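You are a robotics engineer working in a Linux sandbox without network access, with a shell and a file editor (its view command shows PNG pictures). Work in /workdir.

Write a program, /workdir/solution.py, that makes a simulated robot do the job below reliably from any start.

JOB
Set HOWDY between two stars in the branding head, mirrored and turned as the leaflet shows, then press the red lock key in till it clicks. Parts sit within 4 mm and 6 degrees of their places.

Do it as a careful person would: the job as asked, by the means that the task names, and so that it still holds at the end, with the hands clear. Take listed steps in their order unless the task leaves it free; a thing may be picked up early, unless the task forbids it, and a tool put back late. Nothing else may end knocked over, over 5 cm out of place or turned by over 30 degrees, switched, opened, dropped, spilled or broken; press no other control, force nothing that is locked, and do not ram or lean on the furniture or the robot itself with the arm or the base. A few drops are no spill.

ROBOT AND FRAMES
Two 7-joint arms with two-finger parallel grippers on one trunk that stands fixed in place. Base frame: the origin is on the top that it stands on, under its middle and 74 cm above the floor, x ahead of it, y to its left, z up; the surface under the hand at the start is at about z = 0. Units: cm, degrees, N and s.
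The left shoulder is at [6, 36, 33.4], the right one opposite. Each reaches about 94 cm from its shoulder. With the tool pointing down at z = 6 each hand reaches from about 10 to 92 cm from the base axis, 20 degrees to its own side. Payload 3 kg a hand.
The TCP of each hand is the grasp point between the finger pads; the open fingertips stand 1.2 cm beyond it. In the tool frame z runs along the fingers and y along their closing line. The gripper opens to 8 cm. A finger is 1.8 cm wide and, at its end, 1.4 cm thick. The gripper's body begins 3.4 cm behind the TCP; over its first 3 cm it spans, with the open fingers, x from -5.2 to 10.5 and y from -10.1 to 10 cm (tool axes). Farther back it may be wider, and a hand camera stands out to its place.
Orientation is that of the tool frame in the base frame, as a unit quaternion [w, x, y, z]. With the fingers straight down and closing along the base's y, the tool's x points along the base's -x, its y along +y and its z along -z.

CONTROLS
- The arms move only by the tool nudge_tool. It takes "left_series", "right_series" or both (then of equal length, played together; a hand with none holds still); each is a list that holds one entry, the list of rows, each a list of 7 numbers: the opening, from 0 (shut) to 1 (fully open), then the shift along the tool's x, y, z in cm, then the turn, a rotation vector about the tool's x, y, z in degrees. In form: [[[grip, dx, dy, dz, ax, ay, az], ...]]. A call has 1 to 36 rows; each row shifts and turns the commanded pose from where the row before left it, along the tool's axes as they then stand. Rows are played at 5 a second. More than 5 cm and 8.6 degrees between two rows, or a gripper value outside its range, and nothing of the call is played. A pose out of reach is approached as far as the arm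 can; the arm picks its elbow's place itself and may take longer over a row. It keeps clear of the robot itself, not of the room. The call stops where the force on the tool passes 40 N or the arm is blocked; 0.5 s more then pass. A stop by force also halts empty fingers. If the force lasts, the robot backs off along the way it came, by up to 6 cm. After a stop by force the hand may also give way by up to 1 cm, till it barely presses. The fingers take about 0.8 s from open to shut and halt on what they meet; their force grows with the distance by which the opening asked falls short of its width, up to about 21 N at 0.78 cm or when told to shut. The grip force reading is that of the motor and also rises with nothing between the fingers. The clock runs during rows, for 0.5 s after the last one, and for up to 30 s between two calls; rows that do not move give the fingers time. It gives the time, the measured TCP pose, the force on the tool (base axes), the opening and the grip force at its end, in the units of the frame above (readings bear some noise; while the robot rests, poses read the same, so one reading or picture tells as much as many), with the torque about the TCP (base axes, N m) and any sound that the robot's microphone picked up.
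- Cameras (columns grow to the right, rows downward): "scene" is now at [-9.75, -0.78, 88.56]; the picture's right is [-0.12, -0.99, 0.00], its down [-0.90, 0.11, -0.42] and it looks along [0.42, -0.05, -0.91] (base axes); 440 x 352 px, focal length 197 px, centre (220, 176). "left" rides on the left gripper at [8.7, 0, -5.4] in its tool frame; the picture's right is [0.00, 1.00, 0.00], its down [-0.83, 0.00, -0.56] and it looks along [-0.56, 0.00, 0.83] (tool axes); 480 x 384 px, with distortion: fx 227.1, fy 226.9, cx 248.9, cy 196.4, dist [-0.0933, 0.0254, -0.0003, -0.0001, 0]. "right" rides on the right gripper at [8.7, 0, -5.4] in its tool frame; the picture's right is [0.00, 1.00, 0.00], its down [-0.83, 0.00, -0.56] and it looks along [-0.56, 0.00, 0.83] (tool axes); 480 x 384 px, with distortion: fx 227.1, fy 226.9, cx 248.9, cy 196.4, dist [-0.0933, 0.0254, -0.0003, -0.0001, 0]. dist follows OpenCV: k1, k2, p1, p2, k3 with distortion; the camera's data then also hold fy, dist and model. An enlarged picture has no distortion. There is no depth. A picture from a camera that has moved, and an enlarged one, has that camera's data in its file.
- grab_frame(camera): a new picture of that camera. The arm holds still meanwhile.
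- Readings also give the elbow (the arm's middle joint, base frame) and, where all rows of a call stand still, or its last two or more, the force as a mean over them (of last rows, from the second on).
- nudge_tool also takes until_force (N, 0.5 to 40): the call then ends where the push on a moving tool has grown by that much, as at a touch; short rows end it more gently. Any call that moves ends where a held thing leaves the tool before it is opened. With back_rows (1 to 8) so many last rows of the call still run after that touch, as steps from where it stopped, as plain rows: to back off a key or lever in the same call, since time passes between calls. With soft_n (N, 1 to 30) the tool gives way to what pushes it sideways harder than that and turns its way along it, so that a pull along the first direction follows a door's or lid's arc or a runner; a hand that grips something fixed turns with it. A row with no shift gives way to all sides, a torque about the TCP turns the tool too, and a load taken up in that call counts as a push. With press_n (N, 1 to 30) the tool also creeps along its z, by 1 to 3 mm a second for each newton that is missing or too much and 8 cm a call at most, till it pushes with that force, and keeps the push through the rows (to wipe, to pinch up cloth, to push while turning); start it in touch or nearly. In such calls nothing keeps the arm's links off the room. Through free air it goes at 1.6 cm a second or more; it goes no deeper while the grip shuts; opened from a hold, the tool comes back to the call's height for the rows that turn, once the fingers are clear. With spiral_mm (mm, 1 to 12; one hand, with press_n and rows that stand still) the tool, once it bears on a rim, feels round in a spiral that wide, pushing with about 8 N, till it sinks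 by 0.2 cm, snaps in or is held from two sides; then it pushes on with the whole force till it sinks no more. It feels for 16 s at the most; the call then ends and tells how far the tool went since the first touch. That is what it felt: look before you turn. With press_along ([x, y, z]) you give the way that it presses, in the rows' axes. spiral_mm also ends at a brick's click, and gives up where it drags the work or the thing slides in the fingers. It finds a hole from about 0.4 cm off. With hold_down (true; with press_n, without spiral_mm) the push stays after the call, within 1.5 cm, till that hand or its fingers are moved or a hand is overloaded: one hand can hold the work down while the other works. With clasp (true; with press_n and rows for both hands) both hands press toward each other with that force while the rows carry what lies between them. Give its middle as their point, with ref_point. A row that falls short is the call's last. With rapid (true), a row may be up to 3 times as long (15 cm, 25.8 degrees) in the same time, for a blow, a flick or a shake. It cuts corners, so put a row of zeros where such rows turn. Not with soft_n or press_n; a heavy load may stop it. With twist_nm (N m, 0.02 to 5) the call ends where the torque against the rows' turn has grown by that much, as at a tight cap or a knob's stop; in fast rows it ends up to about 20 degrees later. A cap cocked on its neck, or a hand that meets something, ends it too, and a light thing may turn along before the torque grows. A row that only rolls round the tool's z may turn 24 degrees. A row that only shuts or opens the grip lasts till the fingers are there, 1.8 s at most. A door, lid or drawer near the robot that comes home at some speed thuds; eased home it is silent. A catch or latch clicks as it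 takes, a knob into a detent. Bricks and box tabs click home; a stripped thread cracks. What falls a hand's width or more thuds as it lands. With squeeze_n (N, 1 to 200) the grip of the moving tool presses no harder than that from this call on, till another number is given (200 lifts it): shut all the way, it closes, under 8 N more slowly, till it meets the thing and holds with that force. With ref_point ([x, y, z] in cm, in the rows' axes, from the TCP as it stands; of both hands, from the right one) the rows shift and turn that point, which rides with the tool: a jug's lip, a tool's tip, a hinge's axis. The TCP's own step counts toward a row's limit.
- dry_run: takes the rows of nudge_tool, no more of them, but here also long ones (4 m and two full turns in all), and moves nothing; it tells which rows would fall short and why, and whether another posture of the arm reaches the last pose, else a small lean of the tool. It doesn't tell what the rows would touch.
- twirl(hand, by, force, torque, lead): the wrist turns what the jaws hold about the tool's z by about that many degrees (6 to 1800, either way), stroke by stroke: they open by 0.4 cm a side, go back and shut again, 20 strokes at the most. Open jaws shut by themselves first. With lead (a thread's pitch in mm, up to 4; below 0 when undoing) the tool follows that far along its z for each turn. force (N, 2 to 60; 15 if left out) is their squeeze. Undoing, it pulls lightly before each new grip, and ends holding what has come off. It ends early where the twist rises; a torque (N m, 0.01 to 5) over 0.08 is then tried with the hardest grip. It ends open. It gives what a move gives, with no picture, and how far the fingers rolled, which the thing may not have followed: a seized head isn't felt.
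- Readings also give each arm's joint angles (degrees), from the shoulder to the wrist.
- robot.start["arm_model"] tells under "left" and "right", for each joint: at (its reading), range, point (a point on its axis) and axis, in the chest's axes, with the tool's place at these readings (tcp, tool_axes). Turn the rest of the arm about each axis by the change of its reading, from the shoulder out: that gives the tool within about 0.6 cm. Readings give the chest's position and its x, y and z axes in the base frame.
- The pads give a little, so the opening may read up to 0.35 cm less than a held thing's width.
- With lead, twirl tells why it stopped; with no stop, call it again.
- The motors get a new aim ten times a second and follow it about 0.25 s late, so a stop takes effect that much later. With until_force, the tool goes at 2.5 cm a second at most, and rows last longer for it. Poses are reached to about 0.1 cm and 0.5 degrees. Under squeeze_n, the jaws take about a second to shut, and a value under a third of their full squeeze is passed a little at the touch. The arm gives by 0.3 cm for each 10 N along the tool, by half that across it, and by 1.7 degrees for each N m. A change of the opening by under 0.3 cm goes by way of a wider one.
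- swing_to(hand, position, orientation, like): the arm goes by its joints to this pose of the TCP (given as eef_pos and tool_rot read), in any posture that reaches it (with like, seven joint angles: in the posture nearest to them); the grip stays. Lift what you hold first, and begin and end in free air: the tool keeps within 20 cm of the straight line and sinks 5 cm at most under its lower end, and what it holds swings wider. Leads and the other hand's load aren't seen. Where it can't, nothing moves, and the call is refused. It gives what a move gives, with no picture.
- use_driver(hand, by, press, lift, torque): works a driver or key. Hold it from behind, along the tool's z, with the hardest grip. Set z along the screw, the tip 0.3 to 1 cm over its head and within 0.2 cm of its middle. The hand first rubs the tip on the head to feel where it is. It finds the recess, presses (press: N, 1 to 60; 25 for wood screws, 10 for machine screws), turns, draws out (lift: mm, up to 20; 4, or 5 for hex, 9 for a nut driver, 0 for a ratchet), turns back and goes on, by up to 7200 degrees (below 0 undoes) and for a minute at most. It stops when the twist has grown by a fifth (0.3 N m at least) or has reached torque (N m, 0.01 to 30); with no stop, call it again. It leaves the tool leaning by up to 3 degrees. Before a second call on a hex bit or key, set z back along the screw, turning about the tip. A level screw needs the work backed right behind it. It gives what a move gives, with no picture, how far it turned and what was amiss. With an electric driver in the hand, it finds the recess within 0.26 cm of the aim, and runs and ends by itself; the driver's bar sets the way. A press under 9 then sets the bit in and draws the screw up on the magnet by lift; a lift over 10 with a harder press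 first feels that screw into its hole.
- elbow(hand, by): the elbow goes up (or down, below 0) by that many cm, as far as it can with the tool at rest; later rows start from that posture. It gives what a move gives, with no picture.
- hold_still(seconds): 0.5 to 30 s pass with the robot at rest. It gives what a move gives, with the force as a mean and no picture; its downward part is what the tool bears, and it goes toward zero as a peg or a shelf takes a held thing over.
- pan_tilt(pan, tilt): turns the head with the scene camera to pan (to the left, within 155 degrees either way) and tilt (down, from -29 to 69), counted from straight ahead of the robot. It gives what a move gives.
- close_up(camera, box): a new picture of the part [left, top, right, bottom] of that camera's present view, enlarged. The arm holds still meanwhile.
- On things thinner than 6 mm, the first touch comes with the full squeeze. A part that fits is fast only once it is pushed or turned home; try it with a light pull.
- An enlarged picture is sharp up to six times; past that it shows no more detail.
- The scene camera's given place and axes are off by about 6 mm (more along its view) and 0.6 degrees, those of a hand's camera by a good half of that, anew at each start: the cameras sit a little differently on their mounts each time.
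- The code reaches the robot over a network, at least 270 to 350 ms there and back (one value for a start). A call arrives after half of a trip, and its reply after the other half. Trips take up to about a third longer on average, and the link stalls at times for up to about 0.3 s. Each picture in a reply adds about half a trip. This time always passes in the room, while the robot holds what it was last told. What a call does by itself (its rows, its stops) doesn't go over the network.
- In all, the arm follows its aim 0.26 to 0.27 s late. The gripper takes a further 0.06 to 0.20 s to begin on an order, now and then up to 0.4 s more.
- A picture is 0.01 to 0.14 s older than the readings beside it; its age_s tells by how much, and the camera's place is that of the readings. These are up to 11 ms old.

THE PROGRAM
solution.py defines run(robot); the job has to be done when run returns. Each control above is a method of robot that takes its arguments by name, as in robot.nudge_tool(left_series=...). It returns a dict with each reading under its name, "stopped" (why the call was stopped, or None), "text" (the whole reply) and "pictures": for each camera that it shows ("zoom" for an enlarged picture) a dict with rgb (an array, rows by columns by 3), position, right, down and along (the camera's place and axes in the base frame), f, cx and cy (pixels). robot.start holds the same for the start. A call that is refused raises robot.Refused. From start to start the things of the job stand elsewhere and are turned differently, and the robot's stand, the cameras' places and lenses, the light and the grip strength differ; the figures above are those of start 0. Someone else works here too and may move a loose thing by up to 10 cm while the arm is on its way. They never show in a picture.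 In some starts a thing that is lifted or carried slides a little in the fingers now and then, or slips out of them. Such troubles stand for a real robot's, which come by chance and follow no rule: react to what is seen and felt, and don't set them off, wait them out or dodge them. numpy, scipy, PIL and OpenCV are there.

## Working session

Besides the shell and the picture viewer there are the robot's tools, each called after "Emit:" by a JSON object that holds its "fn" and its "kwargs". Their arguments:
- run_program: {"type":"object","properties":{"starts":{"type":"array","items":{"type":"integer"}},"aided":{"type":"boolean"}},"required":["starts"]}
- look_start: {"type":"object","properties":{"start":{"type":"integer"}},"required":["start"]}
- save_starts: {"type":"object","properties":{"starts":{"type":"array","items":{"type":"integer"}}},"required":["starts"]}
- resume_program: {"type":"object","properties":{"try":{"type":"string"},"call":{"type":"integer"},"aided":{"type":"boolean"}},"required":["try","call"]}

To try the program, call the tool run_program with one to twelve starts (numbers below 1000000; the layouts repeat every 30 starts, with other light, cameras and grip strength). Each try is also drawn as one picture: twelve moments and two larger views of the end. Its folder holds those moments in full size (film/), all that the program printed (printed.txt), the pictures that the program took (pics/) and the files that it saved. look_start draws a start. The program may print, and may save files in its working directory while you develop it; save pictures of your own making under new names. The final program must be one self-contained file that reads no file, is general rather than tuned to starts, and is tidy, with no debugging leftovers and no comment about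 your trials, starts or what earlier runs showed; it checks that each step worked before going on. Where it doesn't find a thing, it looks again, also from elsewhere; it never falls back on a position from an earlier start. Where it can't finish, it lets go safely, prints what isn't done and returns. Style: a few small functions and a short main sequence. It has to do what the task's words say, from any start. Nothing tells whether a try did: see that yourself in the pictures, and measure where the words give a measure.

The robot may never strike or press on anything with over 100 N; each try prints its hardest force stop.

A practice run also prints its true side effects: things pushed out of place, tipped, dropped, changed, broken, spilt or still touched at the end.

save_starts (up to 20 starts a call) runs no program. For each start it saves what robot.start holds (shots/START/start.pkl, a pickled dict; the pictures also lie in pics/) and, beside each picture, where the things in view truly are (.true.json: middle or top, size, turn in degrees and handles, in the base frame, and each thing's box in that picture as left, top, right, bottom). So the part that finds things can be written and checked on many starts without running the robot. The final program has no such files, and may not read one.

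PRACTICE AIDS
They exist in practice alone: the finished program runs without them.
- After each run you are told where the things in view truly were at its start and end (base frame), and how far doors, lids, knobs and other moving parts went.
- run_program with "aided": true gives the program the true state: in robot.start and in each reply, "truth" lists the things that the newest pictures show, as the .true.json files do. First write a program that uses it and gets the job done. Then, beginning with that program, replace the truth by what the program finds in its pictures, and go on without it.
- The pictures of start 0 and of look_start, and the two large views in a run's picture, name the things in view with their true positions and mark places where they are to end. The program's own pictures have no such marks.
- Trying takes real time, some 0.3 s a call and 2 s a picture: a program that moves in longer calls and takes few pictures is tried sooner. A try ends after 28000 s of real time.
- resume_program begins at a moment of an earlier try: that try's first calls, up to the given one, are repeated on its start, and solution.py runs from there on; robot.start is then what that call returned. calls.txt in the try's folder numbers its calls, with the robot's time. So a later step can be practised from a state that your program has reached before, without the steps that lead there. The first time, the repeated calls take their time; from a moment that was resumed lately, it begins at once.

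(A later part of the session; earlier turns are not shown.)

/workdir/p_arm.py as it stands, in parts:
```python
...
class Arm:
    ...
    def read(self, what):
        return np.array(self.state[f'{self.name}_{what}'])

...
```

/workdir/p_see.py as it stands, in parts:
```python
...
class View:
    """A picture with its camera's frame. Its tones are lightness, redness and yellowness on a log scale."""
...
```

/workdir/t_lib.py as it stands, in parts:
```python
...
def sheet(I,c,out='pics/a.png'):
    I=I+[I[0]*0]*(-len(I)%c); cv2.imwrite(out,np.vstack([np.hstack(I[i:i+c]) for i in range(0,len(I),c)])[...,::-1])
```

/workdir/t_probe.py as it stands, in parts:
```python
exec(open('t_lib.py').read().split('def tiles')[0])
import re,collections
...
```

Emit:
{"fn": "run_program", "kwargs": {"starts": [1,4,8,9,10,14,17,22,23,24,26,28]}}

```text
start 1: the program ran to its end; ended at 308 s after 151 calls; force stops 0; side effects: none; picture: runs/021_start1/film.png
truly, at the start (base frame, cm): branding head middle [39.3, -2.0, 1.4], turned -95.0 degrees; letter o type middle [34.0, -37.9, 1.0], turned 113.0 degrees; letter h type middle [45.0, 16.8, 1.2], turned -49.0 degrees; howdy hat brand leaflet middle [64.0, -4.5, 13.3], turned -90.0 degrees; type board middle [27.9, -28.0, 0.4], turned -74.0 degrees; type board middle [32.4, 19.3, 0.4], turned -89.0 degrees
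truly, at the end (base frame, cm): branding head middle [39.3, -2.0, 1.4], turned -95.0 degrees; star type middle [21.9, 6.0, 1.2], turned 116.0 degrees; letter y type middle [27.6, -26.7, 2.0], turned -30.0 degrees; letter d type middle [17.3, 20.9, 1.2], turned 143.0 degrees; letter w type middle [26.2, -32.2, 2.0], turned -152.0 degrees; letter o type middle [34.0, -37.9, 1.0], turned 113.0 degrees; letter h type middle [45.0, 16.8, 1.2], turned -49.0 degrees; star type middle [33.3, 18.6, 2.0], turned 144.0 degrees; lock key middle [22.4, -27.9, 2.5], turned 5.0 degrees
the left arm found no free way
1 [7, 7, 7]

start 4: the program ran to its end; ended at 332 s after 161 calls; force stops 0; side effects: none; picture: runs/021_start4/film.png
truly, at the start (base frame, cm): branding head middle [37.9, -12.8, 1.4], turned -85.0 degrees; letter y type middle [30.9, -38.4, 2.0], turned 55.0 degrees; letter w type middle [39.3, -45.2, 1.0], turned -9.0 degrees; letter o type middle [44.6, -29.2, 1.2], turned 35.0 degrees; lock key middle [32.0, -30.9, 2.5], turned -89.0 degrees; howdy hat brand leaflet middle [64.0, -9.9, 13.3], turned -94.0 degrees; type board middle [34.0, -34.5, 0.4], turned -90.0 degrees
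truly, at the end (base frame, cm): branding head middle [37.9, -12.8, 1.4], turned -85.0 degrees; letter y type middle [30.9, -38.4, 2.0], turned 55.0 degrees; letter d type middle [25.8, 9.3, 2.0], turned -171.0 degrees; letter w type middle [39.3, -45.2, 1.0], turned -9.0 degrees; letter o type middle [44.6, -29.2, 1.2], turned 35.0 degrees; letter h type middle [41.4, 9.3, 1.2], turned 43.0 degrees; lock key middle [32.0, -30.9, 2.5], turned -89.0 degrees; letter a type middle [28.5, 13.6, 2.0], turned -110.0 degrees; type board middle [23.3, 9.9, 0.4], turned -110.0 degrees; letter e type middle [25.0, 3.8, 2.0], turned -110.0 degrees; letter l type middle [20.0, 11.1, 2.0], turned -110.0 degrees; howdy hat brand leaflet middle [64.0, -9.9, 13.3], turned -94.0 degrees; bead board middle [34.0, 84.0, 0.8], turned -90.0 degrees
the left arm found no free way
the left arm found no free way
4 [7, 6, 5, 8]

start 8: the program ran to its end; ended at 314 s after 167 calls; force stops 0; side effects: none; picture: runs/021_start8/film.png
truly, at the start (base frame, cm): branding head middle [33.6, 8.2, 1.4], turned 2.0 degrees; star type middle [27.3, -22.3, 2.0], turned 8.0 degrees; letter y type middle [47.9, -19.6, 1.2], turned -113.0 degrees; letter w type middle [37.0, -21.7, 1.2], turned -24.0 degrees; letter o type middle [31.1, -5.4, 1.0], turned 162.0 degrees; letter h type middle [47.7, 27.5, 1.2], turned -6.0 degrees; star type middle [19.2, 25.1, 1.2], turned 61.0 degrees; lock key middle [24.1, -15.3, 2.5], turned -100.0 degrees; howdy hat brand leaflet middle [63.6, 2.5, 13.3], turned -95.0 degrees; type board middle [27.6, -15.9, 0.4], turned -100.0 degrees; letter a type middle [39.7, 34.8, 2.0], turned -97.0 degrees; type board middle [35.5, 30.0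, 0.4], turned -97.0 degrees
truly, at the end (base frame, cm): branding head middle [33.6, 8.2, 1.4], turned 2.0 degrees; star type middle [27.3, -22.3, 2.0], turned 8.0 degrees; letter w type middle [37.0, -21.7, 1.2], turned -24.0 degrees; letter o type middle [31.1, -5.4, 1.0], turned 162.0 degrees; letter h type middle [47.7, 27.5, 1.2], turned -6.0 degrees; star type middle [19.2, 25.1, 1.2], turned 61.0 degrees; lock key middle [24.1, -15.3, 2.5], turned -100.0 degrees; type board middle [27.6, -15.9, 0.4], turned -100.0 degrees
the left arm found no free way
the left arm found no free way
the left arm found no free way
the left arm found no free way
8 [7, 8, 6, 6]

start 9: the program ran to its end; ended at 240 s after 124 calls; force stops 0; side effects: none; picture: runs/021_start9/film.png
truly, at the start (base frame, cm): branding head middle [38.7, 0.0, 1.4], turned -87.0 degrees; letter y type middle [47.6, -17.1, 1.2], turned -3.0 degrees; letter w type middle [40.5, -23.0, 2.0], turned 100.0 degrees; letter h type middle [45.0, 14.0, 1.2], turned -74.0 degrees; howdy hat brand leaflet middle [63.6, -1.9, 13.3], turned -96.0 degrees; letter e type middle [37.6, 15.3, 2.0], turned -90.0 degrees; letter a type middle [37.6, 25.7, 2.0], turned -90.0 degrees; type board middle [34.0, 20.5, 0.4], turned -90.0 degrees; type board middle [33.5, -29.3, 0.4], turned -93.0 degrees
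truly, at the end (base frame, cm): branding head middle [38.7, 0.0, 1.4], turned -87.0 degrees; letter y type middle [47.6, -17.1, 1.2], turned -3.0 degrees; letter w type middle [40.5, -23.0, 2.0], turned 100.0 degrees; letter h type middle [45.0, 14.0, 1.2], turned -74.0 degrees; star type middle [35.7, 20.6, 2.0], turned -24.0 degrees; letter a type middle [37.6, 25.7, 2.0], turned -90.0 degrees; type board middle [34.0, 20.5, 0.4], turned -90.0 degrees; letter e type middle [37.6, 15.3, 2.0], turned -90.0 degrees; bead board middle [34.0, 54.0, 0.8], turned -90.0 degrees; sample hat pin middle [51.5, 65.5, 11.5], turned -90.0 degrees
9 [7, 7, 6]

start 10: the program ran to its end; ended at 217 s after 117 calls; force stops 0; side effects: none; picture: runs/021_start10/film.png
truly, at the start (base frame, cm): branding head middle [39.6, -12.0, 1.4], turned -90.0 degrees; star type middle [46.1, -34.7, 1.2], turned -99.0 degrees; letter w type middle [48.3, -24.9, 1.2], turned -36.0 degrees; letter o type middle [33.5, -41.6, 2.0], turned -53.0 degrees; howdy hat brand leaflet middle [63.4, -23.7, 13.3], turned -84.0 degrees; type board middle [29.5, -34.2, 0.4], turned -122.0 degrees; type board middle [28.1, 8.1, 0.4], turned -95.0 degrees
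truly, at the end (base frame, cm): branding head middle [39.6, -12.0, 1.4], turned -90.0 degrees; star type middle [46.1, -34.7, 1.2], turned -99.0 degrees; letter y type middle [22.1, -27.4, 1.0], turned 70.0 degrees; letter d type middle [25.0, 1.1, 2.0], turned 75.0 degrees; letter w type middle [48.3, -24.9, 1.2], turned -36.0 degrees; letter o type middle [33.5, -41.6, 2.0], turned -53.0 degrees; star type middle [24.6, -11.0, 1.2], turned 150.0 degrees; lock key middle [29.0, -32.3, 2.5], turned -149.0 degrees; letter l type middle [24.6, 8.5, 2.0], turned -95.0 degrees; type board middle [28.1, 8.1, 0.4], turned -95.0 degrees; letter e type middle [31.3, 2.6, 2.0], turned -95.0 degrees; letter a type middle [32.2, 13.0, 2.0], turned -95.0 degrees; bead board middle [34.0, 44.0, 0.8], turned -90.0 degrees
10 [5, 7, 6]

start 14: the program ran to its end; ended at 352 s after 169 calls; force stops 0; side effects: none; picture: runs/021_start14/film.png
truly, at the start (base frame, cm): branding head middle [40.1, 0.5, 1.4], turned -90.0 degrees; letter w type middle [41.8, -11.8, 1.2], turned -121.0 degrees; letter o type middle [49.8, -20.0, 1.2], turned 173.0 degrees; star type middle [47.2, 26.1, 1.2], turned 108.0 degrees; lock key middle [29.6, -12.3, 0.7], turned -38.0 degrees; howdy hat brand leaflet middle [63.8, 0.2, 13.3], turned -88.0 degrees; type board middle [34.0, -24.5, 0.4], turned -90.0 degrees; letter e type middle [37.6, 15.3, 2.0], turned -90.0 degrees; letter a type middle [37.6, 25.7, 2.0], turned -90.0 degrees; type board middle [34.0, 20.5, 0.4], turned -90.0 degrees
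truly, at the end (base frame, cm): branding head middle [40.1, 0.5, 1.4], turned -90.0 degrees; letter y type middle [19.0, -1.8, 1.2], turned -94.0 degrees; letter d type middle [24.7, 23.0, 0.8], turned 35.0 degrees; letter w type middle [41.8, -11.8, 1.2], turned -121.0 degrees; letter o type middle [49.8, -20.0, 1.2], turned 173.0 degrees; letter h type middle [13.5, 5.9, 1.2], turned -51.0 degrees; star type middle [47.2, 26.1, 1.2], turned 108.0 degrees; lock key middle [29.6, -12.3, 0.7], turned -38.0 degrees; letter a type middle [37.6, 25.7, 2.0], turned -90.0 degrees; letter l type middle [30.4, 20.5, 2.0], turned -90.0 degrees; type board middle [34.0, 20.5, 0.4], turned -90.0 degrees; letter e type middle [37.6, 15.3, 2.0], turned -90.0 degrees; bead board middle [34.0, 54.0, 0.8], turned -90.0 degrees; howdy hat brand leaflet middle [63.8, 0.2, 13.3], turned -88.0 degrees; bead board middle [34.0, 94.0, 0.8], turned -90.0 degrees
the left arm found no free way
14 [7, 7, 6, 7]

start 17: the program ran to its end; ended at 293 s after 148 calls; force stops 0; side effects: none; picture: runs/021_start17/film.png
truly, at the start (base frame, cm): branding head middle [38.4, 6.8, 1.4], turned -80.0 degrees; star type middle [36.8, -15.5, 2.0], turned -141.0 degrees; letter y type middle [41.3, -7.4, 1.2], turned 143.0 degrees; star type middle [36.9, 45.2, 1.1], turned 80.0 degrees; howdy hat brand leaflet middle [66.2, 0.6, 13.3], turned -89.0 degrees; letter e type middle [34.6, 29.0, 2.0], turned -84.0 degrees; type board middle [30.5, 33.8, 0.4], turned -84.0 degrees; type board middle [29.1, -17.7, 0.4], turned -99.0 degrees
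truly, at the end (base frame, cm): branding head middle [38.4, 6.8, 1.4], turned -80.0 degrees; star type middle [36.8, -15.5, 2.0], turned -141.0 degrees; letter y type middle [41.3, -7.4, 1.2], turned 143.0 degrees; star type middle [36.9, 45.2, 1.1], turned 80.0 degrees; lock key middle [25.4, -15.4, 2.5], turned 19.0 degrees
the right arm found no free way
17 [7, 6, 7, 5]

start 22: the program ran to its end; ended at 229 s after 118 calls; force stops 0; side effects: none; picture: runs/021_start22/film.png
truly, at the start (base frame, cm): branding head middle [40.1, -1.2, 1.4], turned -90.0 degrees; letter w type middle [36.0, -12.2, 1.0], turned 6.0 degrees; letter o type middle [47.2, -27.0, 1.2], turned -54.0 degrees; star type middle [51.0, 25.7, 1.2], turned 109.0 degrees; lock key middle [30.7, -22.9, 2.5], turned -99.0 degrees; howdy hat brand leaflet middle [63.1, -1.9, 13.3], turned -93.0 degrees; type board middle [34.3, -23.4, 0.4], turned -99.0 degrees; type board middle [34.0, 20.5, 0.4], turned -90.0 degrees
truly, at the end (base frame, cm): branding head middle [40.1, -1.2, 1.4], turned -90.0 degrees; star type middle [24.8, -3.4, 1.2], turned 107.0 degrees; star type middle [51.0, 25.7, 1.2], turned 109.0 degrees; type board middle [34.0, 20.5, 0.4], turned -90.0 degrees; type board middle [34.3, -23.4, 0.4], turned -99.0 degrees; howdy hat brand leaflet middle [63.1, -1.9, 13.3], turned -93.0 degrees
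22 [8, 6, 6]

start 23: the program ran to its end; ended at 323 s after 163 calls; force stops 0; side effects: none; picture: runs/021_start23/film.png
truly, at the start (base frame, cm): branding head middle [28.4, -4.7, 1.4], turned 92.0 degrees; star type middle [32.9, -27.9, 2.0], turned 129.0 degrees; letter y type middle [45.7, -41.0, 2.0], turned -111.0 degrees; star type middle [45.7, -9.2, 1.2], turned 1.0 degrees; lock key middle [38.7, -30.4, 2.5], turned -54.0 degrees; howdy hat brand leaflet middle [61.5, -11.7, 13.3], turned -89.0 degrees; type board middle [39.6, -33.4, 0.4], turned -97.0 degrees; type board middle [38.3, 18.9, 0.4], turned -95.0 degrees
truly, at the end (base frame, cm): branding head middle [28.4, -4.7, 1.4], turned 92.0 degrees; star type middle [32.9, -27.9, 2.0], turned 129.0 degrees; letter y type middle [45.7, -41.0, 2.0], turned -111.0 degrees; letter d type middle [33.8, 30.0, 0.8], turned -53.0 degrees; letter w type middle [21.4, -33.2, 1.2], turned -32.0 degrees; letter o type middle [21.4, -28.8, 1.2], turned -126.0 degrees; letter h type middle [29.4, 25.5, 0.9], turned 176.0 degrees; star type middle [45.7, -9.2, 1.2], turned 1.0 degrees; lock key middle [38.7, -30.4, 2.5], turned -54.0 degrees; bead board middle [34.0, 89.0, 0.8], turned -90.0 degrees
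23 [6, 7, 7, 7]

start 24: the program ran to its end; ended at 236 s after 122 calls; force stops 0; side effects: none; picture: runs/021_start24/film.png
truly, at the start (base frame, cm): branding head middle [39.4, 3.0, 1.4], turned -94.0 degrees; letter y type middle [46.1, -21.0, 1.2], turned -175.0 degrees; letter w type middle [36.6, -14.7, 1.0], turned 124.0 degrees; letter h type middle [44.7, 18.0, 1.2], turned -167.0 degrees; howdy hat brand leaflet middle [63.4, 8.1, 13.3], turned -95.0 degrees; type board middle [28.1, -22.4, 0.4], turned -80.0 degrees; type board middle [30.6, 24.8, 0.4], turned -100.0 degrees
truly, at the end (base frame, cm): branding head middle [39.4, 3.0, 1.4], turned -94.0 degrees; star type middle [32.5, -28.4, 2.0], turned -55.0 degrees; letter y type middle [46.1, -21.0, 1.2], turned -175.0 degrees; letter d type middle [18.7, -4.7, 1.2], turned -153.0 degrees; letter w type middle [36.6, -14.7, 1.0], turned 124.0 degrees; letter o type middle [21.2, 11.2, 1.2], turned 80.0 degrees; letter h type middle [44.7, 18.0, 1.2], turned -167.0 degrees; star type middle [30.4, 30.4, 2.0], turned 1.0 degrees; lock key middle [24.5, -16.9, 2.5], turned 11.0 degrees
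24 [8, 7, 6]

start 26: the program ran to its end; ended at 272 s after 138 calls; force stops 0; side effects: none; picture: runs/021_start26/film.png
truly, at the start (base frame, cm): branding head middle [39.2, 9.4, 1.4], turned -91.0 degrees; letter d type middle [49.9, 36.0, 0.8], turned 173.0 degrees; howdy hat brand leaflet middle [62.1, -4.1, 13.3], turned -91.0 degrees; letter a type middle [44.3, 38.2, 2.0], turned -89.0 degrees; letter e type middle [44.5, 27.8, 2.0], turned -89.0 degrees; letter l type middle [37.2, 32.8, 2.0], turned -89.0 degrees; type board middle [40.8, 32.9, 0.4], turned -89.0 degrees; red round bead middle [37.0, 61.2, 1.9], turned -90.0 degrees; teal barrel bead middle [37.0, 66.8, 2.0], turned -90.0 degrees
truly, at the end (base frame, cm): branding head middle [39.2, 9.4, 1.4], turned -91.0 degrees; letter d type middle [49.9, 36.0, 0.8], turned 173.0 degrees; letter l type middle [37.2, 32.8, 2.0], turned -89.0 degrees; type board middle [40.8, 32.9, 0.4], turned -89.0 degrees; letter a type middle [44.3, 38.2, 2.0], turned -89.0 degrees; letter e type middle [44.5, 27.8, 2.0], turned -89.0 degrees; red round bead middle [37.0, 61.2, 1.9], turned -90.0 degrees; bead board middle [34.0, 64.0, 0.8], turned -90.0 degrees; teal barrel bead middle [37.0, 66.8, 2.0], turned -90.0 degrees; sample hat pin middle [51.5, 75.5, 11.5], turned -90.0 degrees
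26 [8, 8, 7]

start 28: the program ran to its end; ended at 252 s after 136 calls; force stops 0; side effects: none; picture: runs/021_start28/film.png
truly, at the start (base frame, cm): branding head middle [39.6, 3.0, 1.3], turned -90.0 degrees; letter d type middle [45.4, 22.2, 1.2], turned -96.0 degrees; letter w type middle [41.3, -30.2, 1.2], turned 162.0 degrees; letter h type middle [43.3, 16.1, 1.2], turned 70.0 degrees; howdy hat brand leaflet middle [65.3, 9.5, 13.3], turned -87.0 degrees; type board middle [33.7, 24.3, 0.4], turned -87.0 degrees
truly, at the end (base frame, cm): branding head middle [39.6, 3.0, 1.3], turned -90.0 degrees; letter d type middle [45.4, 22.2, 1.2], turned -96.0 degrees; letter w type middle [41.3, -30.2, 1.2], turned 162.0 degrees; letter h type middle [41.2, 10.9, 1.2], turned 69.0 degrees; type board middle [33.7, 24.3, 0.4], turned -87.0 degrees; howdy hat brand leaflet middle [65.3, 9.5, 13.3], turned -87.0 degrees
28 [7, 4, 6, 5]
```

```bash
cd /workdir && cat >> t_lib.py <<'E'
def unpk(p,c,*_):
    p=dict(p); p['rgb']=cv2.imdecode(p['rgb'],1); return View(p,NS(correction=c))
def things(pat='runs/021*/views.pkl'):
    for f in sorted(glob.glob(pat)):
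        D=pickle.load(open(f,'rb'))
        for t,point,V in D['things']: yield D['layout'],t,point,[unpk(*v) for v in V]
E
cat > t_x.py <<'E'
exec(open('t_lib.py').read())
I=[]
for k,t,point,V in things():
    if t[2]:
        R=[cv2.resize(v.picture['rgb'][50:-50,80:-80],(124,110),interpolation=cv2.INTER_AREA) for v in V][:7]; cv2.putText(R[0],'%d %s'%(k,t[0]),(2,14),0,.5,(255,255,0),1); I+=R+[R[0]*0]*(7-len(R))
sheet(I,14); print(len(I)//7,V[0].picture['rgb'].shape)
E
python3 t_x.py
```

```text
18 (384, 480, 3)
```

View /workdir/pics/a.png

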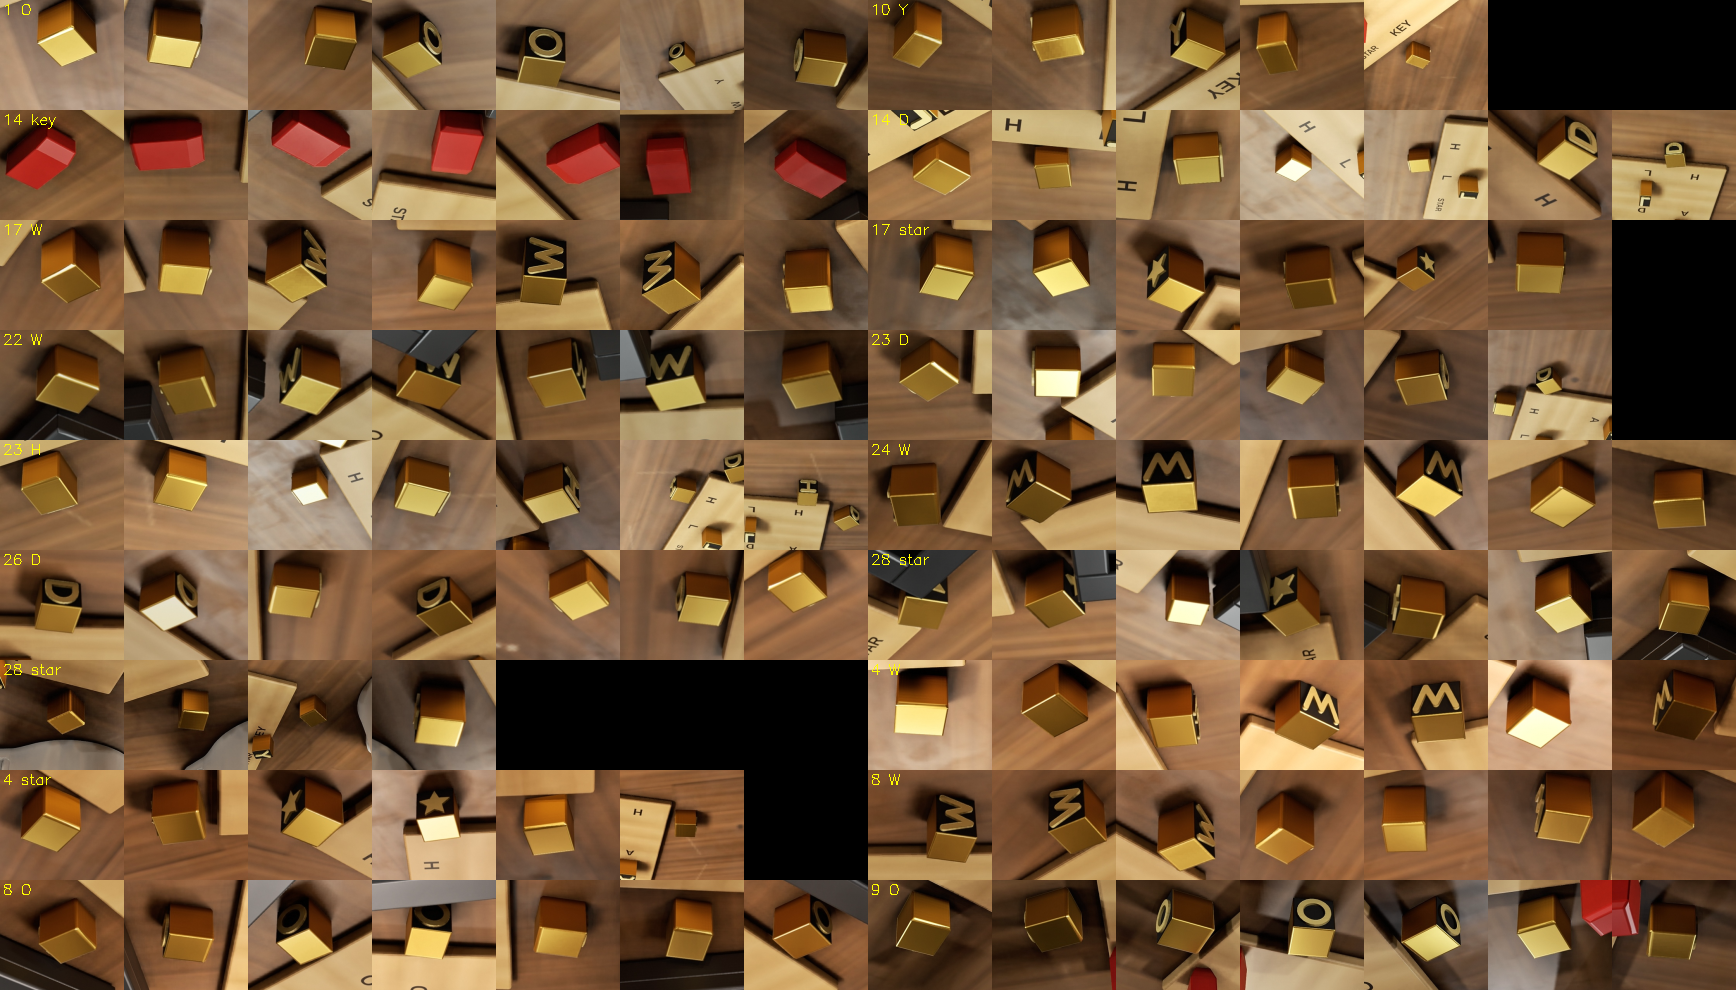

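```bash
cd /workdir && ls && cat build.sh mk3.sh rep.sh && wc -l p_*.py && cat p_geo.py p_arm.py
```

```text
bak1
build.sh
cal0.pkl
cal0.py
collect.py
collect_tiles.py
dev_log.py
dev_truth.py
exp1.py
exp2.py
exp3.py
exp4.py
gl0.py
gl1.py
glyph_avg.pkl
kin.py
layouts.pkl
layouts.py
lib0.py
lib1.py
mk3.sh
mk_exp.sh
mont.py
o_0.txt
o_1.txt
o_A.txt
o_x.txt
p_arm.py
p_fit.py
p_geo.py
p_job.py
p_look.py
p_plan.py
p_see.py
p_survey.py
p_things.py
pics
rep.sh
runs
shots
solution.py
start0
t_cal.py
t_head.py
t_id.py
t_ik.py
t_lib.py
t_plan.py
t_probe.py
t_survey.py
t_x.py
tools_list.py
tri.py
vis0.py
vis1.py
cd /workdir; cat p_geo.py p_arm.py p_things.py p_see.py p_fit.py p_survey.py p_plan.py p_look.py p_job.py > solution.py
[ "$1" = dev ] && cat dev_log.py >> solution.py
python3 -c "import ast;ast.parse(open('solution.py').read())"; wc -l solution.py
cd /workdir; cat p_geo.py p_arm.py p_things.py p_see.py p_fit.py p_survey.py p_plan.py p_look.py p_job.py $1 > solution.py
# usage: sh rep.sh 017
for d in runs/$1*; do echo "== $d"; grep -E 'SETBACK|HEARD|swing off|cal ' $d/log.txt | cut -c1-150; grep PLAN $d/log.txt | awk '{printf "%s:%s%s/%s%s ", $3, substr($4,1,1), $6, $(NF-0)*0, ($8=="True"?"":"+")}' | sed 's#/0##g'; echo
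python3 - $d/log.txt <<'P'
import sys,re
S={};slide=[];dz=[]
for l in open(sys.argv[1]):
    m=re.search(r'(\w+) s (-?[\d.]+) \[',l)
    if m and 'best_fit' not in l: S.setdefault(m[1],[]).append(float(m[2]))
    m=re.search(r"step (0.06|0.2) left \[(.*?)\]",l)
    if m:
        v=[float(x) for x in m[2].split()]
        if m[1]=='0.06': slide.append(round(1.02-(v[0]**2+v[1]**2)**.5,2))
        elif "8}" in l: dz.append(-v[2])
print({k:sorted(v)[:2] for k,v in S.items()},'slide',slide,'dz',dz)
P
done
  259 p_arm.py
  120 p_fit.py
   73 p_geo.py
  173 p_job.py
  181 p_look.py
  128 p_plan.py
  127 p_see.py
   81 p_survey.py
   98 p_things.py
 1240 total
"""Set the stars and HOWDY in the branding head in the leaflet's order, then press the key home.

Lengths are in cm and angles in degrees. A frame is a 4 x 4 pose in the robot's base frame.
"""
from contextlib import suppress
from dataclasses import dataclass
from functools import cache
from itertools import product

import cv2
import numpy as np
from numpy.lib.stride_tricks import sliding_window_view
from numpy.linalg import inv, norm
from scipy.ndimage import distance_transform_edt, label
from scipy.optimize import least_squares
from scipy.spatial.transform import Rotation

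RANDOM = np.random.default_rng(0)
UPRIGHT = np.eye(4)


class Setback(Exception):
    """A step did not work out."""


# ---------------------------------------------------------------- geometry

def shift(x=0, y=0, z=0):
    frame = np.eye(4)
    frame[:3, 3] = x, y, z
    return frame


def motion(six):
    """The frames for shifts and rotation vectors, given as rows of six numbers."""
    six = np.asarray(six, float)
    frames = np.tile(np.eye(4), six.shape[:-1] + (1, 1))
    frames[..., :3, :3] = Rotation.from_rotvec(six[..., 3:], degrees=True).as_matrix()
    frames[..., :3, 3] = six[..., :3]
    return frames


def turn(axis, degrees):
    return motion(np.eye(6)[3 + 'xyz'.index(axis)] * degrees)


def gap(start, goal):
    """The shift and the rotation vector from one frame to another, in the first one's axes."""
    step = inv(start) @ goal
    return step[:3, 3], Rotation.from_matrix(step[:3, :3]).as_rotvec(degrees=True)


def apply(frames, points):
    return np.asarray(points) @ np.swapaxes(frames[..., :3, :3], -1, -2) + frames[..., None, :3, 3]


def lattice(*values):
    return np.array(list(product(*map(np.atleast_1d, values))), float)


def box_distance(points, frame, size):
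    beyond = np.abs((points - frame[:3, 3]) @ frame[:3, :3]) - np.divide(size, 2)
    return norm(np.maximum(beyond, 0), axis=-1) + np.minimum(beyond.max(-1), 0)


def tool_axes(yaw, lean=0):
    """Fingers down, leaning about their closing line; a lean above 0 raises the camera."""
    return turn('z', yaw) @ turn('y', lean + 180)


def bearing(direction):
    return np.degrees(np.arctan2(direction[1], direction[0]))


# ---------------------------------------------------------------- arms

FINGERTIP = 1.23
HOVER = 9.0
FLOOR = 6.5
HAND = np.vstack([lattice((-3, 3), np.linspace(-10.1, 10.1, 9), (-3.4, -7)),
                  lattice(-5.2, (-3, 0, 3), (-4.45, -8)),
                  lattice(9.2, (-2.5, 0, 2.5), -4.5), lattice(11.2, (-2.5, 0, 2.5), (-7.8, -10))])
HAND_BALLS = np.vstack([lattice(0, (-7, -2.4, 2.4, 7), -7, 3.9), lattice(0, (-2, 2), -1, 2.5),
                        [(8.8, 0, -6.8, 2.8), (-3, 0, -6.5, 3.1)],
                        [(0, 0, -13, 5), (0, 0, -19, 6.5), (0, 0, -25, 5.5)]])
RADII = np.r_[10.5, 9, 5.8, 6.7, 6.7, 6.7, 6.3, 6.3, 6.5, 6, 6.2, 5.3, HAND_BALLS[:, 3]]
# Postures to start the search from: elbow up, elbow aside, wrist turned over, arm bent round its own foot.
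SEEDS = np.array([(0, 25, 0, 120, 0, 40, 0),
                  (70, 25, -70, 120, 0, 40, 0), (-70, 25, 70, 120, 0, 40, 0),
                  (0, 17, 0, 160, 143, 0, 0), (0, 17, 0, 160, -143, 0, 0),
                  (103, 78, -78, 155, 55, 105, 0), (-103, 78, 78, 155, -55, 105, 0)], float)


def strain(value, least, ample):
    """A cost that is 0 from an ample value on, 1 at the least one and endless below that."""
    return np.where(value < least, np.inf, np.maximum((ample - value) / (ample - least), 0) ** 2)


class Chain:
    """The kinematics of one arm, for many postures at once."""

    def __init__(self, start, name):
        model = start['arm_model'][name]
        self.at = np.array(model['at'])
        self.low, self.high = np.transpose(model['range'])
        self.points = np.array(model['point']) + start['chest position']
        self.axes = model['axis'] / norm(model['axis'], axis=1, keepdims=True)
        self.tip = shift(*np.add(model['tcp'], start['chest position']))
        self.tip[:3, :3] = Rotation.from_matrix(np.transpose(model['tool_axes'])).as_matrix()
        self.screws = np.zeros((7, 4, 4))
        self.screws[:, :3, :3] = np.cross(np.eye(3), self.axes[:, None])
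        self.screws[:, :3, 3] = np.cross(self.points, self.axes)

    def forward(self, joints):
        """The tool's frame, a point on each joint's axis, and the axes."""
        angles = np.radians(joints - self.at)[..., None, None]
        links = np.eye(4) + np.sin(angles) * self.screws + (1 - np.cos(angles)) * (self.screws @ self.screws)
        for k in range(1, 7):
            links[:, k] = links[:, k - 1] @ links[:, k]
        points = apply(links, self.points[:, None])[:, :, 0]
        return links[:, 6] @ self.tip, points, (links[..., :3, :3] @ self.axes[..., None])[..., 0]

    def balls(self, joints):
        """The centres of the balls of RADII that cover the arm, from its foot to its hand."""
        tool, points, axes = self.forward(joints)
        shoulder, arm, elbow, _, wrist = np.swapaxes(points[:, 1:6], 0, 1)
        along = axes[:, 4] * np.sign((axes[:, 4] * (wrist - elbow)).sum(1, keepdims=True))
        hinge, knee, knuckle = 6.8 * axes[:, 1], 5 * axes[:, 3], 8 * axes[:, 5]
        foot = shoulder * (1, 0.98, 0)
        links = [foot + (-0.3, 0, 3.6), foot + (0.6, 0, 13.2), shoulder - (0, 0, 11) - hinge / 3,
                 shoulder + hinge, shoulder - hinge, (shoulder + arm) / 2, elbow + knee, elbow - knee,
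                 wrist - 24 * along, wrist - 11 * along + knuckle * 0.7, wrist + knuckle, wrist]
        return np.hstack([np.stack(links, 1), apply(tool, HAND_BALLS[:, :3])])

    def play(self, joints):
        """How far the joints are from their limits."""
        return np.minimum(joints - self.low, self.high - joints).min(-1)

    def aim(self, goals, seeds):
        """The seed postures, with the first and the last joint turned toward the goals."""
        out = goals[:, :2, 3] - 20 * goals[:, :2, 2] - self.points[0, :2]
        joints = seeds.copy()
        joints[:, 0] += np.sign(self.axes[0, 2]) * np.degrees(np.arctan2(out[:, 1], out[:, 0]))
        tool, _, axes = self.forward(joints)
        side = np.cross(tool[:, :3, 1], goals[:, :3, 1]) * axes[:, 6]
        joints[:, 6] = np.degrees(np.arctan2(side.sum(1), (tool[:, :3, 1] * goals[:, :3, 1]).sum(1)))
        return joints

    def solve(self, goals, joints):
        """Postures near the given ones that reach the goals, and the play that is left to their joints."""
        joints, middle = joints.copy(), (self.low[6] + self.high[6]) / 2
        for ease in np.r_[np.zeros(4), np.full(12, 0.5), np.zeros(3)]:
            joints[:, 6] = (joints[:, 6] - middle + 180) % 360 + middle - 180
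            tool, points, axes = self.forward(joints)
            twist = np.cross(tool[:, :3, :3], goals[:, :3, :3], axis=1).sum(2) / 2
            error = np.hstack([goals[:, :3, 3] - tool[:, :3, 3], 30 * twist])[..., None]
            effect = np.radians(np.dstack([np.cross(axes, tool[:, None, :3, 3] - points), 30 * axes]))
            jacobian = np.swapaxes(effect, 1, 2)
            away = ease * (np.maximum(self.low + 20 - joints, 0) + np.minimum(self.high - 20 - joints, 0))
            need = error - jacobian @ away[..., None]
            step = (effect @ np.linalg.solve(jacobian @ effect + 5e-4 * np.eye(6), need))[..., 0] + away
            joints += step / np.maximum(1, np.abs(step).max(1, keepdims=True) / 25)
        facing = (tool[:, :3, :3] * goals[:, :3, :3]).sum((1, 2)) > 2.9
        return joints, np.where(facing & (norm(error[..., 0], axis=1) < 0.2), self.play(joints), -99)


class Arm:
    """One arm with its gripper and its camera. It moves only while the other one is parked."""

    def __init__(self, robot, name, walls):
        self.robot, self.name, self.walls, self.state = robot, name, walls, robot.start
        self.chain = Chain(robot.start, name)
        self.side = np.sign(self.chain.points[0, 1])
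        self.lens = robot.start['pictures'][name]
        self.mount = inv(self.tcp) @ given_frame(self.lens)
        self.correction, self.calibrated = np.eye(4), False
        self.opening, self.other, self.sounds = 8.0, None, ''
        self.balked, self.way_back = np.empty((0, 4, 4)), None
        self.home = np.array([0, -25, 70 * self.side * np.sign(self.chain.axes[2, 2]), 115, 0, 70, 0])

    def read(self, what):
        return np.array(self.state[f'{self.name}_{what}'])

    @property
    def joints(self):
        return self.read('joint angles')

    @property
    def tcp(self):
        frame = shift(*self.read('eef_pos'))
        frame[:3, :3] = Rotation.from_quat(np.roll(self.read('tool_rot'), -1)).as_matrix()
        return frame

    @property
    def parked(self):
        return np.abs(self.joints - self.home).max() < 20

    def clearance(self, joints, other, floor=FLOOR):
        """How far the arm keeps from a level floor and the tall things, and how far from the robot."""
        balls, theirs = self.chain.balls(joints), self.other.chain.balls(other[None])
        room = [balls[:, 5:, 2] - RADII[5:] - floor, balls[:, 5:12, 2] - RADII[5:12]]
        room += [box_distance(balls[:, 5:], *box) - RADII[5:] for box in self.walls]
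        body = [(norm(balls[:, first:, None] - near[:, None], axis=-1) - RADII[:near.shape[1]]).min(2)
                - RADII[first:] for first, near in ((9, balls[:, :6]), (5, theirs))]
        return np.hstack(room).min(1), np.hstack(body).min(1)

    def dislike(self, goals):
        """A cost for the tool frames that are like those which the arm has failed to reach."""
        apart = (goals[:, None] - self.balked)[:, :, :3] ** 2
        return 3 * np.exp(-8 * apart[..., :3].sum((2, 3)) - apart[..., :2, 3].sum(2) / 16).sum(1)

    def balk(self, goal, reason):
        self.balked = np.append(self.balked, [goal], 0)
        raise Setback(f'the {self.name} arm {reason}')

    def postures(self, goals, rise=0, seeds=len(SEEDS)):
        """The best posture at each goal, or so high above it that the tool can sink to it, and its cost."""
        tried = np.repeat(goals, seeds, 0)
        joints = self.chain.aim(tried, np.tile(SEEDS[:seeds], (len(goals), 1)))
        cost = np.zeros(len(tried))
        for height in (0, rise / 2, rise) if rise else (0,):
            live = np.isfinite(cost)
            if live.any():
                joints[live], play = self.chain.solve(shift(z=height) @ tried[live], joints[live])
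                room, body = self.clearance(joints[live], self.other.home, FLOOR if height == rise else -9)
                strains = 2 * strain(play, 5, 20) + strain(room, 0, 2) + 3 * strain(body, 0, 4.5)
                cost[live] = np.maximum(cost[live], strains)
        cost += np.abs(joints[:, [2, 4]]).sum(1) / 150 + np.abs(joints - self.joints).sum(1) / 800
        best = cost.reshape(-1, seeds).argmin(1) + seeds * np.arange(len(goals))
        return joints[best], cost[best] + self.dislike(goals)

    def route(self, goal, direct):
        """Postures that lead from the present one to the goal with nothing in the way, or None."""
        def spare(joints):
            return (np.transpose(self.clearance(joints, self.other.joints)) - least).min(1)

        def passable(a, b):
            return spare(np.linspace(a, b, 2 + int(np.abs(b - a).max() / 2))).min() > 0

        start = self.joints
        least = np.minimum(np.min(self.clearance(np.array([start, goal]), self.other.joints), 1), (0, 3)) - 0.3
        if direct and passable(start, goal):
            return [start, goal]
        for spread in (8, 16, 30, 50, 70):
            vias = start + RANDOM.random((400, 1)) * (goal - start) + RANDOM.normal(0, spread, (400, 7))
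            vias = vias[(self.chain.play(vias) > 8) & (spare(vias) > 2)]
            vias = sorted(vias, key=lambda via: norm(via - start) + norm(via - goal))[:30]
            firsts = [via for via in vias if passable(start, via)]
            lasts = [via for via in vias if passable(via, goal)]
            for first, last in sorted(product(firsts, lasts), key=lambda pair: norm(np.subtract(*pair)))[:30]:
                if passable(first, last):
                    return [start, first, last, goal]
        return None

    def follow(self, route, leg):
        """Swing along a route in legs of so many degrees. Tells whether the robot agreed to all of them."""
        for start, end in zip(route, route[1:]):
            legs = int(np.ceil(np.abs((end - start) / (1, 1, 1, 1, 1, 1, 2)).max() / leg))
            for posture in np.linspace(start, end, legs + 1)[1:]:
                tool = self.chain.forward(posture[None])[0][0]
                quaternion = np.roll(Rotation.from_matrix(tool[:3, :3]).as_quat(), 1)
                try:
                    self.call('swing_to', hand=self.name, position=tool[:3, 3].tolist(),
                              orientation=quaternion.tolist(), like=posture.tolist())
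                except self.robot.Refused:
                    return False
                if self.state['stopped']:
                    self.balk(tool, self.state['stopped'])
        return True

    def swing(self, goal):
        """Go to a posture by the joints, round whatever is in the way."""
        if goal is not self.home and not self.other.parked:
            self.other.swing(self.other.home)
        for leg, direct in ((60, True), (25, True), (25, False)):
            route = self.route(goal, direct)
            if route and self.follow(route, leg):
                return
        self.balk(self.chain.forward(goal[None])[0][0], 'found no free way')

    def call(self, control, **arguments):
        self.state = getattr(self.robot, control)(**arguments)
        self.sounds += str(self.state.get('heard') or '')

    def move(self, goal, step=3.0, **options):
        """Go straight to a frame in rows of that length. Tells whether nothing stopped the tool."""
        way, twist = gap(self.tcp, goal)
        count = min(33, int(np.ceil(max(norm(way) / step, norm(twist) / 6, 1))))
        back = Rotation.from_rotvec(-twist / count, degrees=True).as_matrix()
        rows = [[*np.linalg.matrix_power(back, k) @ way / count, *twist / count] for k in range(count)]
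        self.nudge(rows + [[0] * 6] * 2, **options)
        return not self.state['stopped']

    def nudge(self, rows, **options):
        series = [[[self.opening / 8, *map(float, row)] for row in rows]]
        self.call('nudge_tool', **{f'{self.name}_series': series}, **options)

    def rise(self, height):
        self.move(shift(z=height) @ self.tcp, 1.5)

    def rise_to(self, level):
        if self.tcp[2, 3] < level:
            self.rise(level - self.tcp[2, 3])

    def settle(self, goal, within=0.06, step=3.0):
        """Go to a frame and correct what is left over."""
        for _ in range(4):
            self.move(goal, step, until_force=5)
            way, twist = gap(self.tcp, goal)
            if self.state['stopped'] or norm(way) < within and norm(twist) < 0.6:
                break
        if norm(way) > 0.4 or norm(twist) > 2:
            self.balk(goal, 'stopped short')

        self.opening = opening
        self.nudge([[0] * 6] * 2)
        return float(self.read('gripper_width'))

    def release(self):
        self.set_grip(self.read('gripper_width') + PLAY)
        self.rise(HOVER)

    def look(self, target, size):
        """An enlarged picture, about so many cm wide, of a point."""
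        local = apply(inv(self.tcp @ self.mount @ self.correction), [target])[0]
        scale = self.lens['f'] / max(local[2], 1)
        whole = np.array(self.lens['rgb'].shape[1::-1])
        half = whole / 2 * np.clip(size * scale / whole[0], 1 / 6, 1)
        middle = np.clip(local[:2] * scale + (self.lens['cx'], self.lens['cy']), half, whole - half)
        box = np.round([*middle - half, *middle + half]).astype(int).tolist()
        return View(self.robot.close_up(camera=self.name, box=box)['pictures']['zoom'], self)
```

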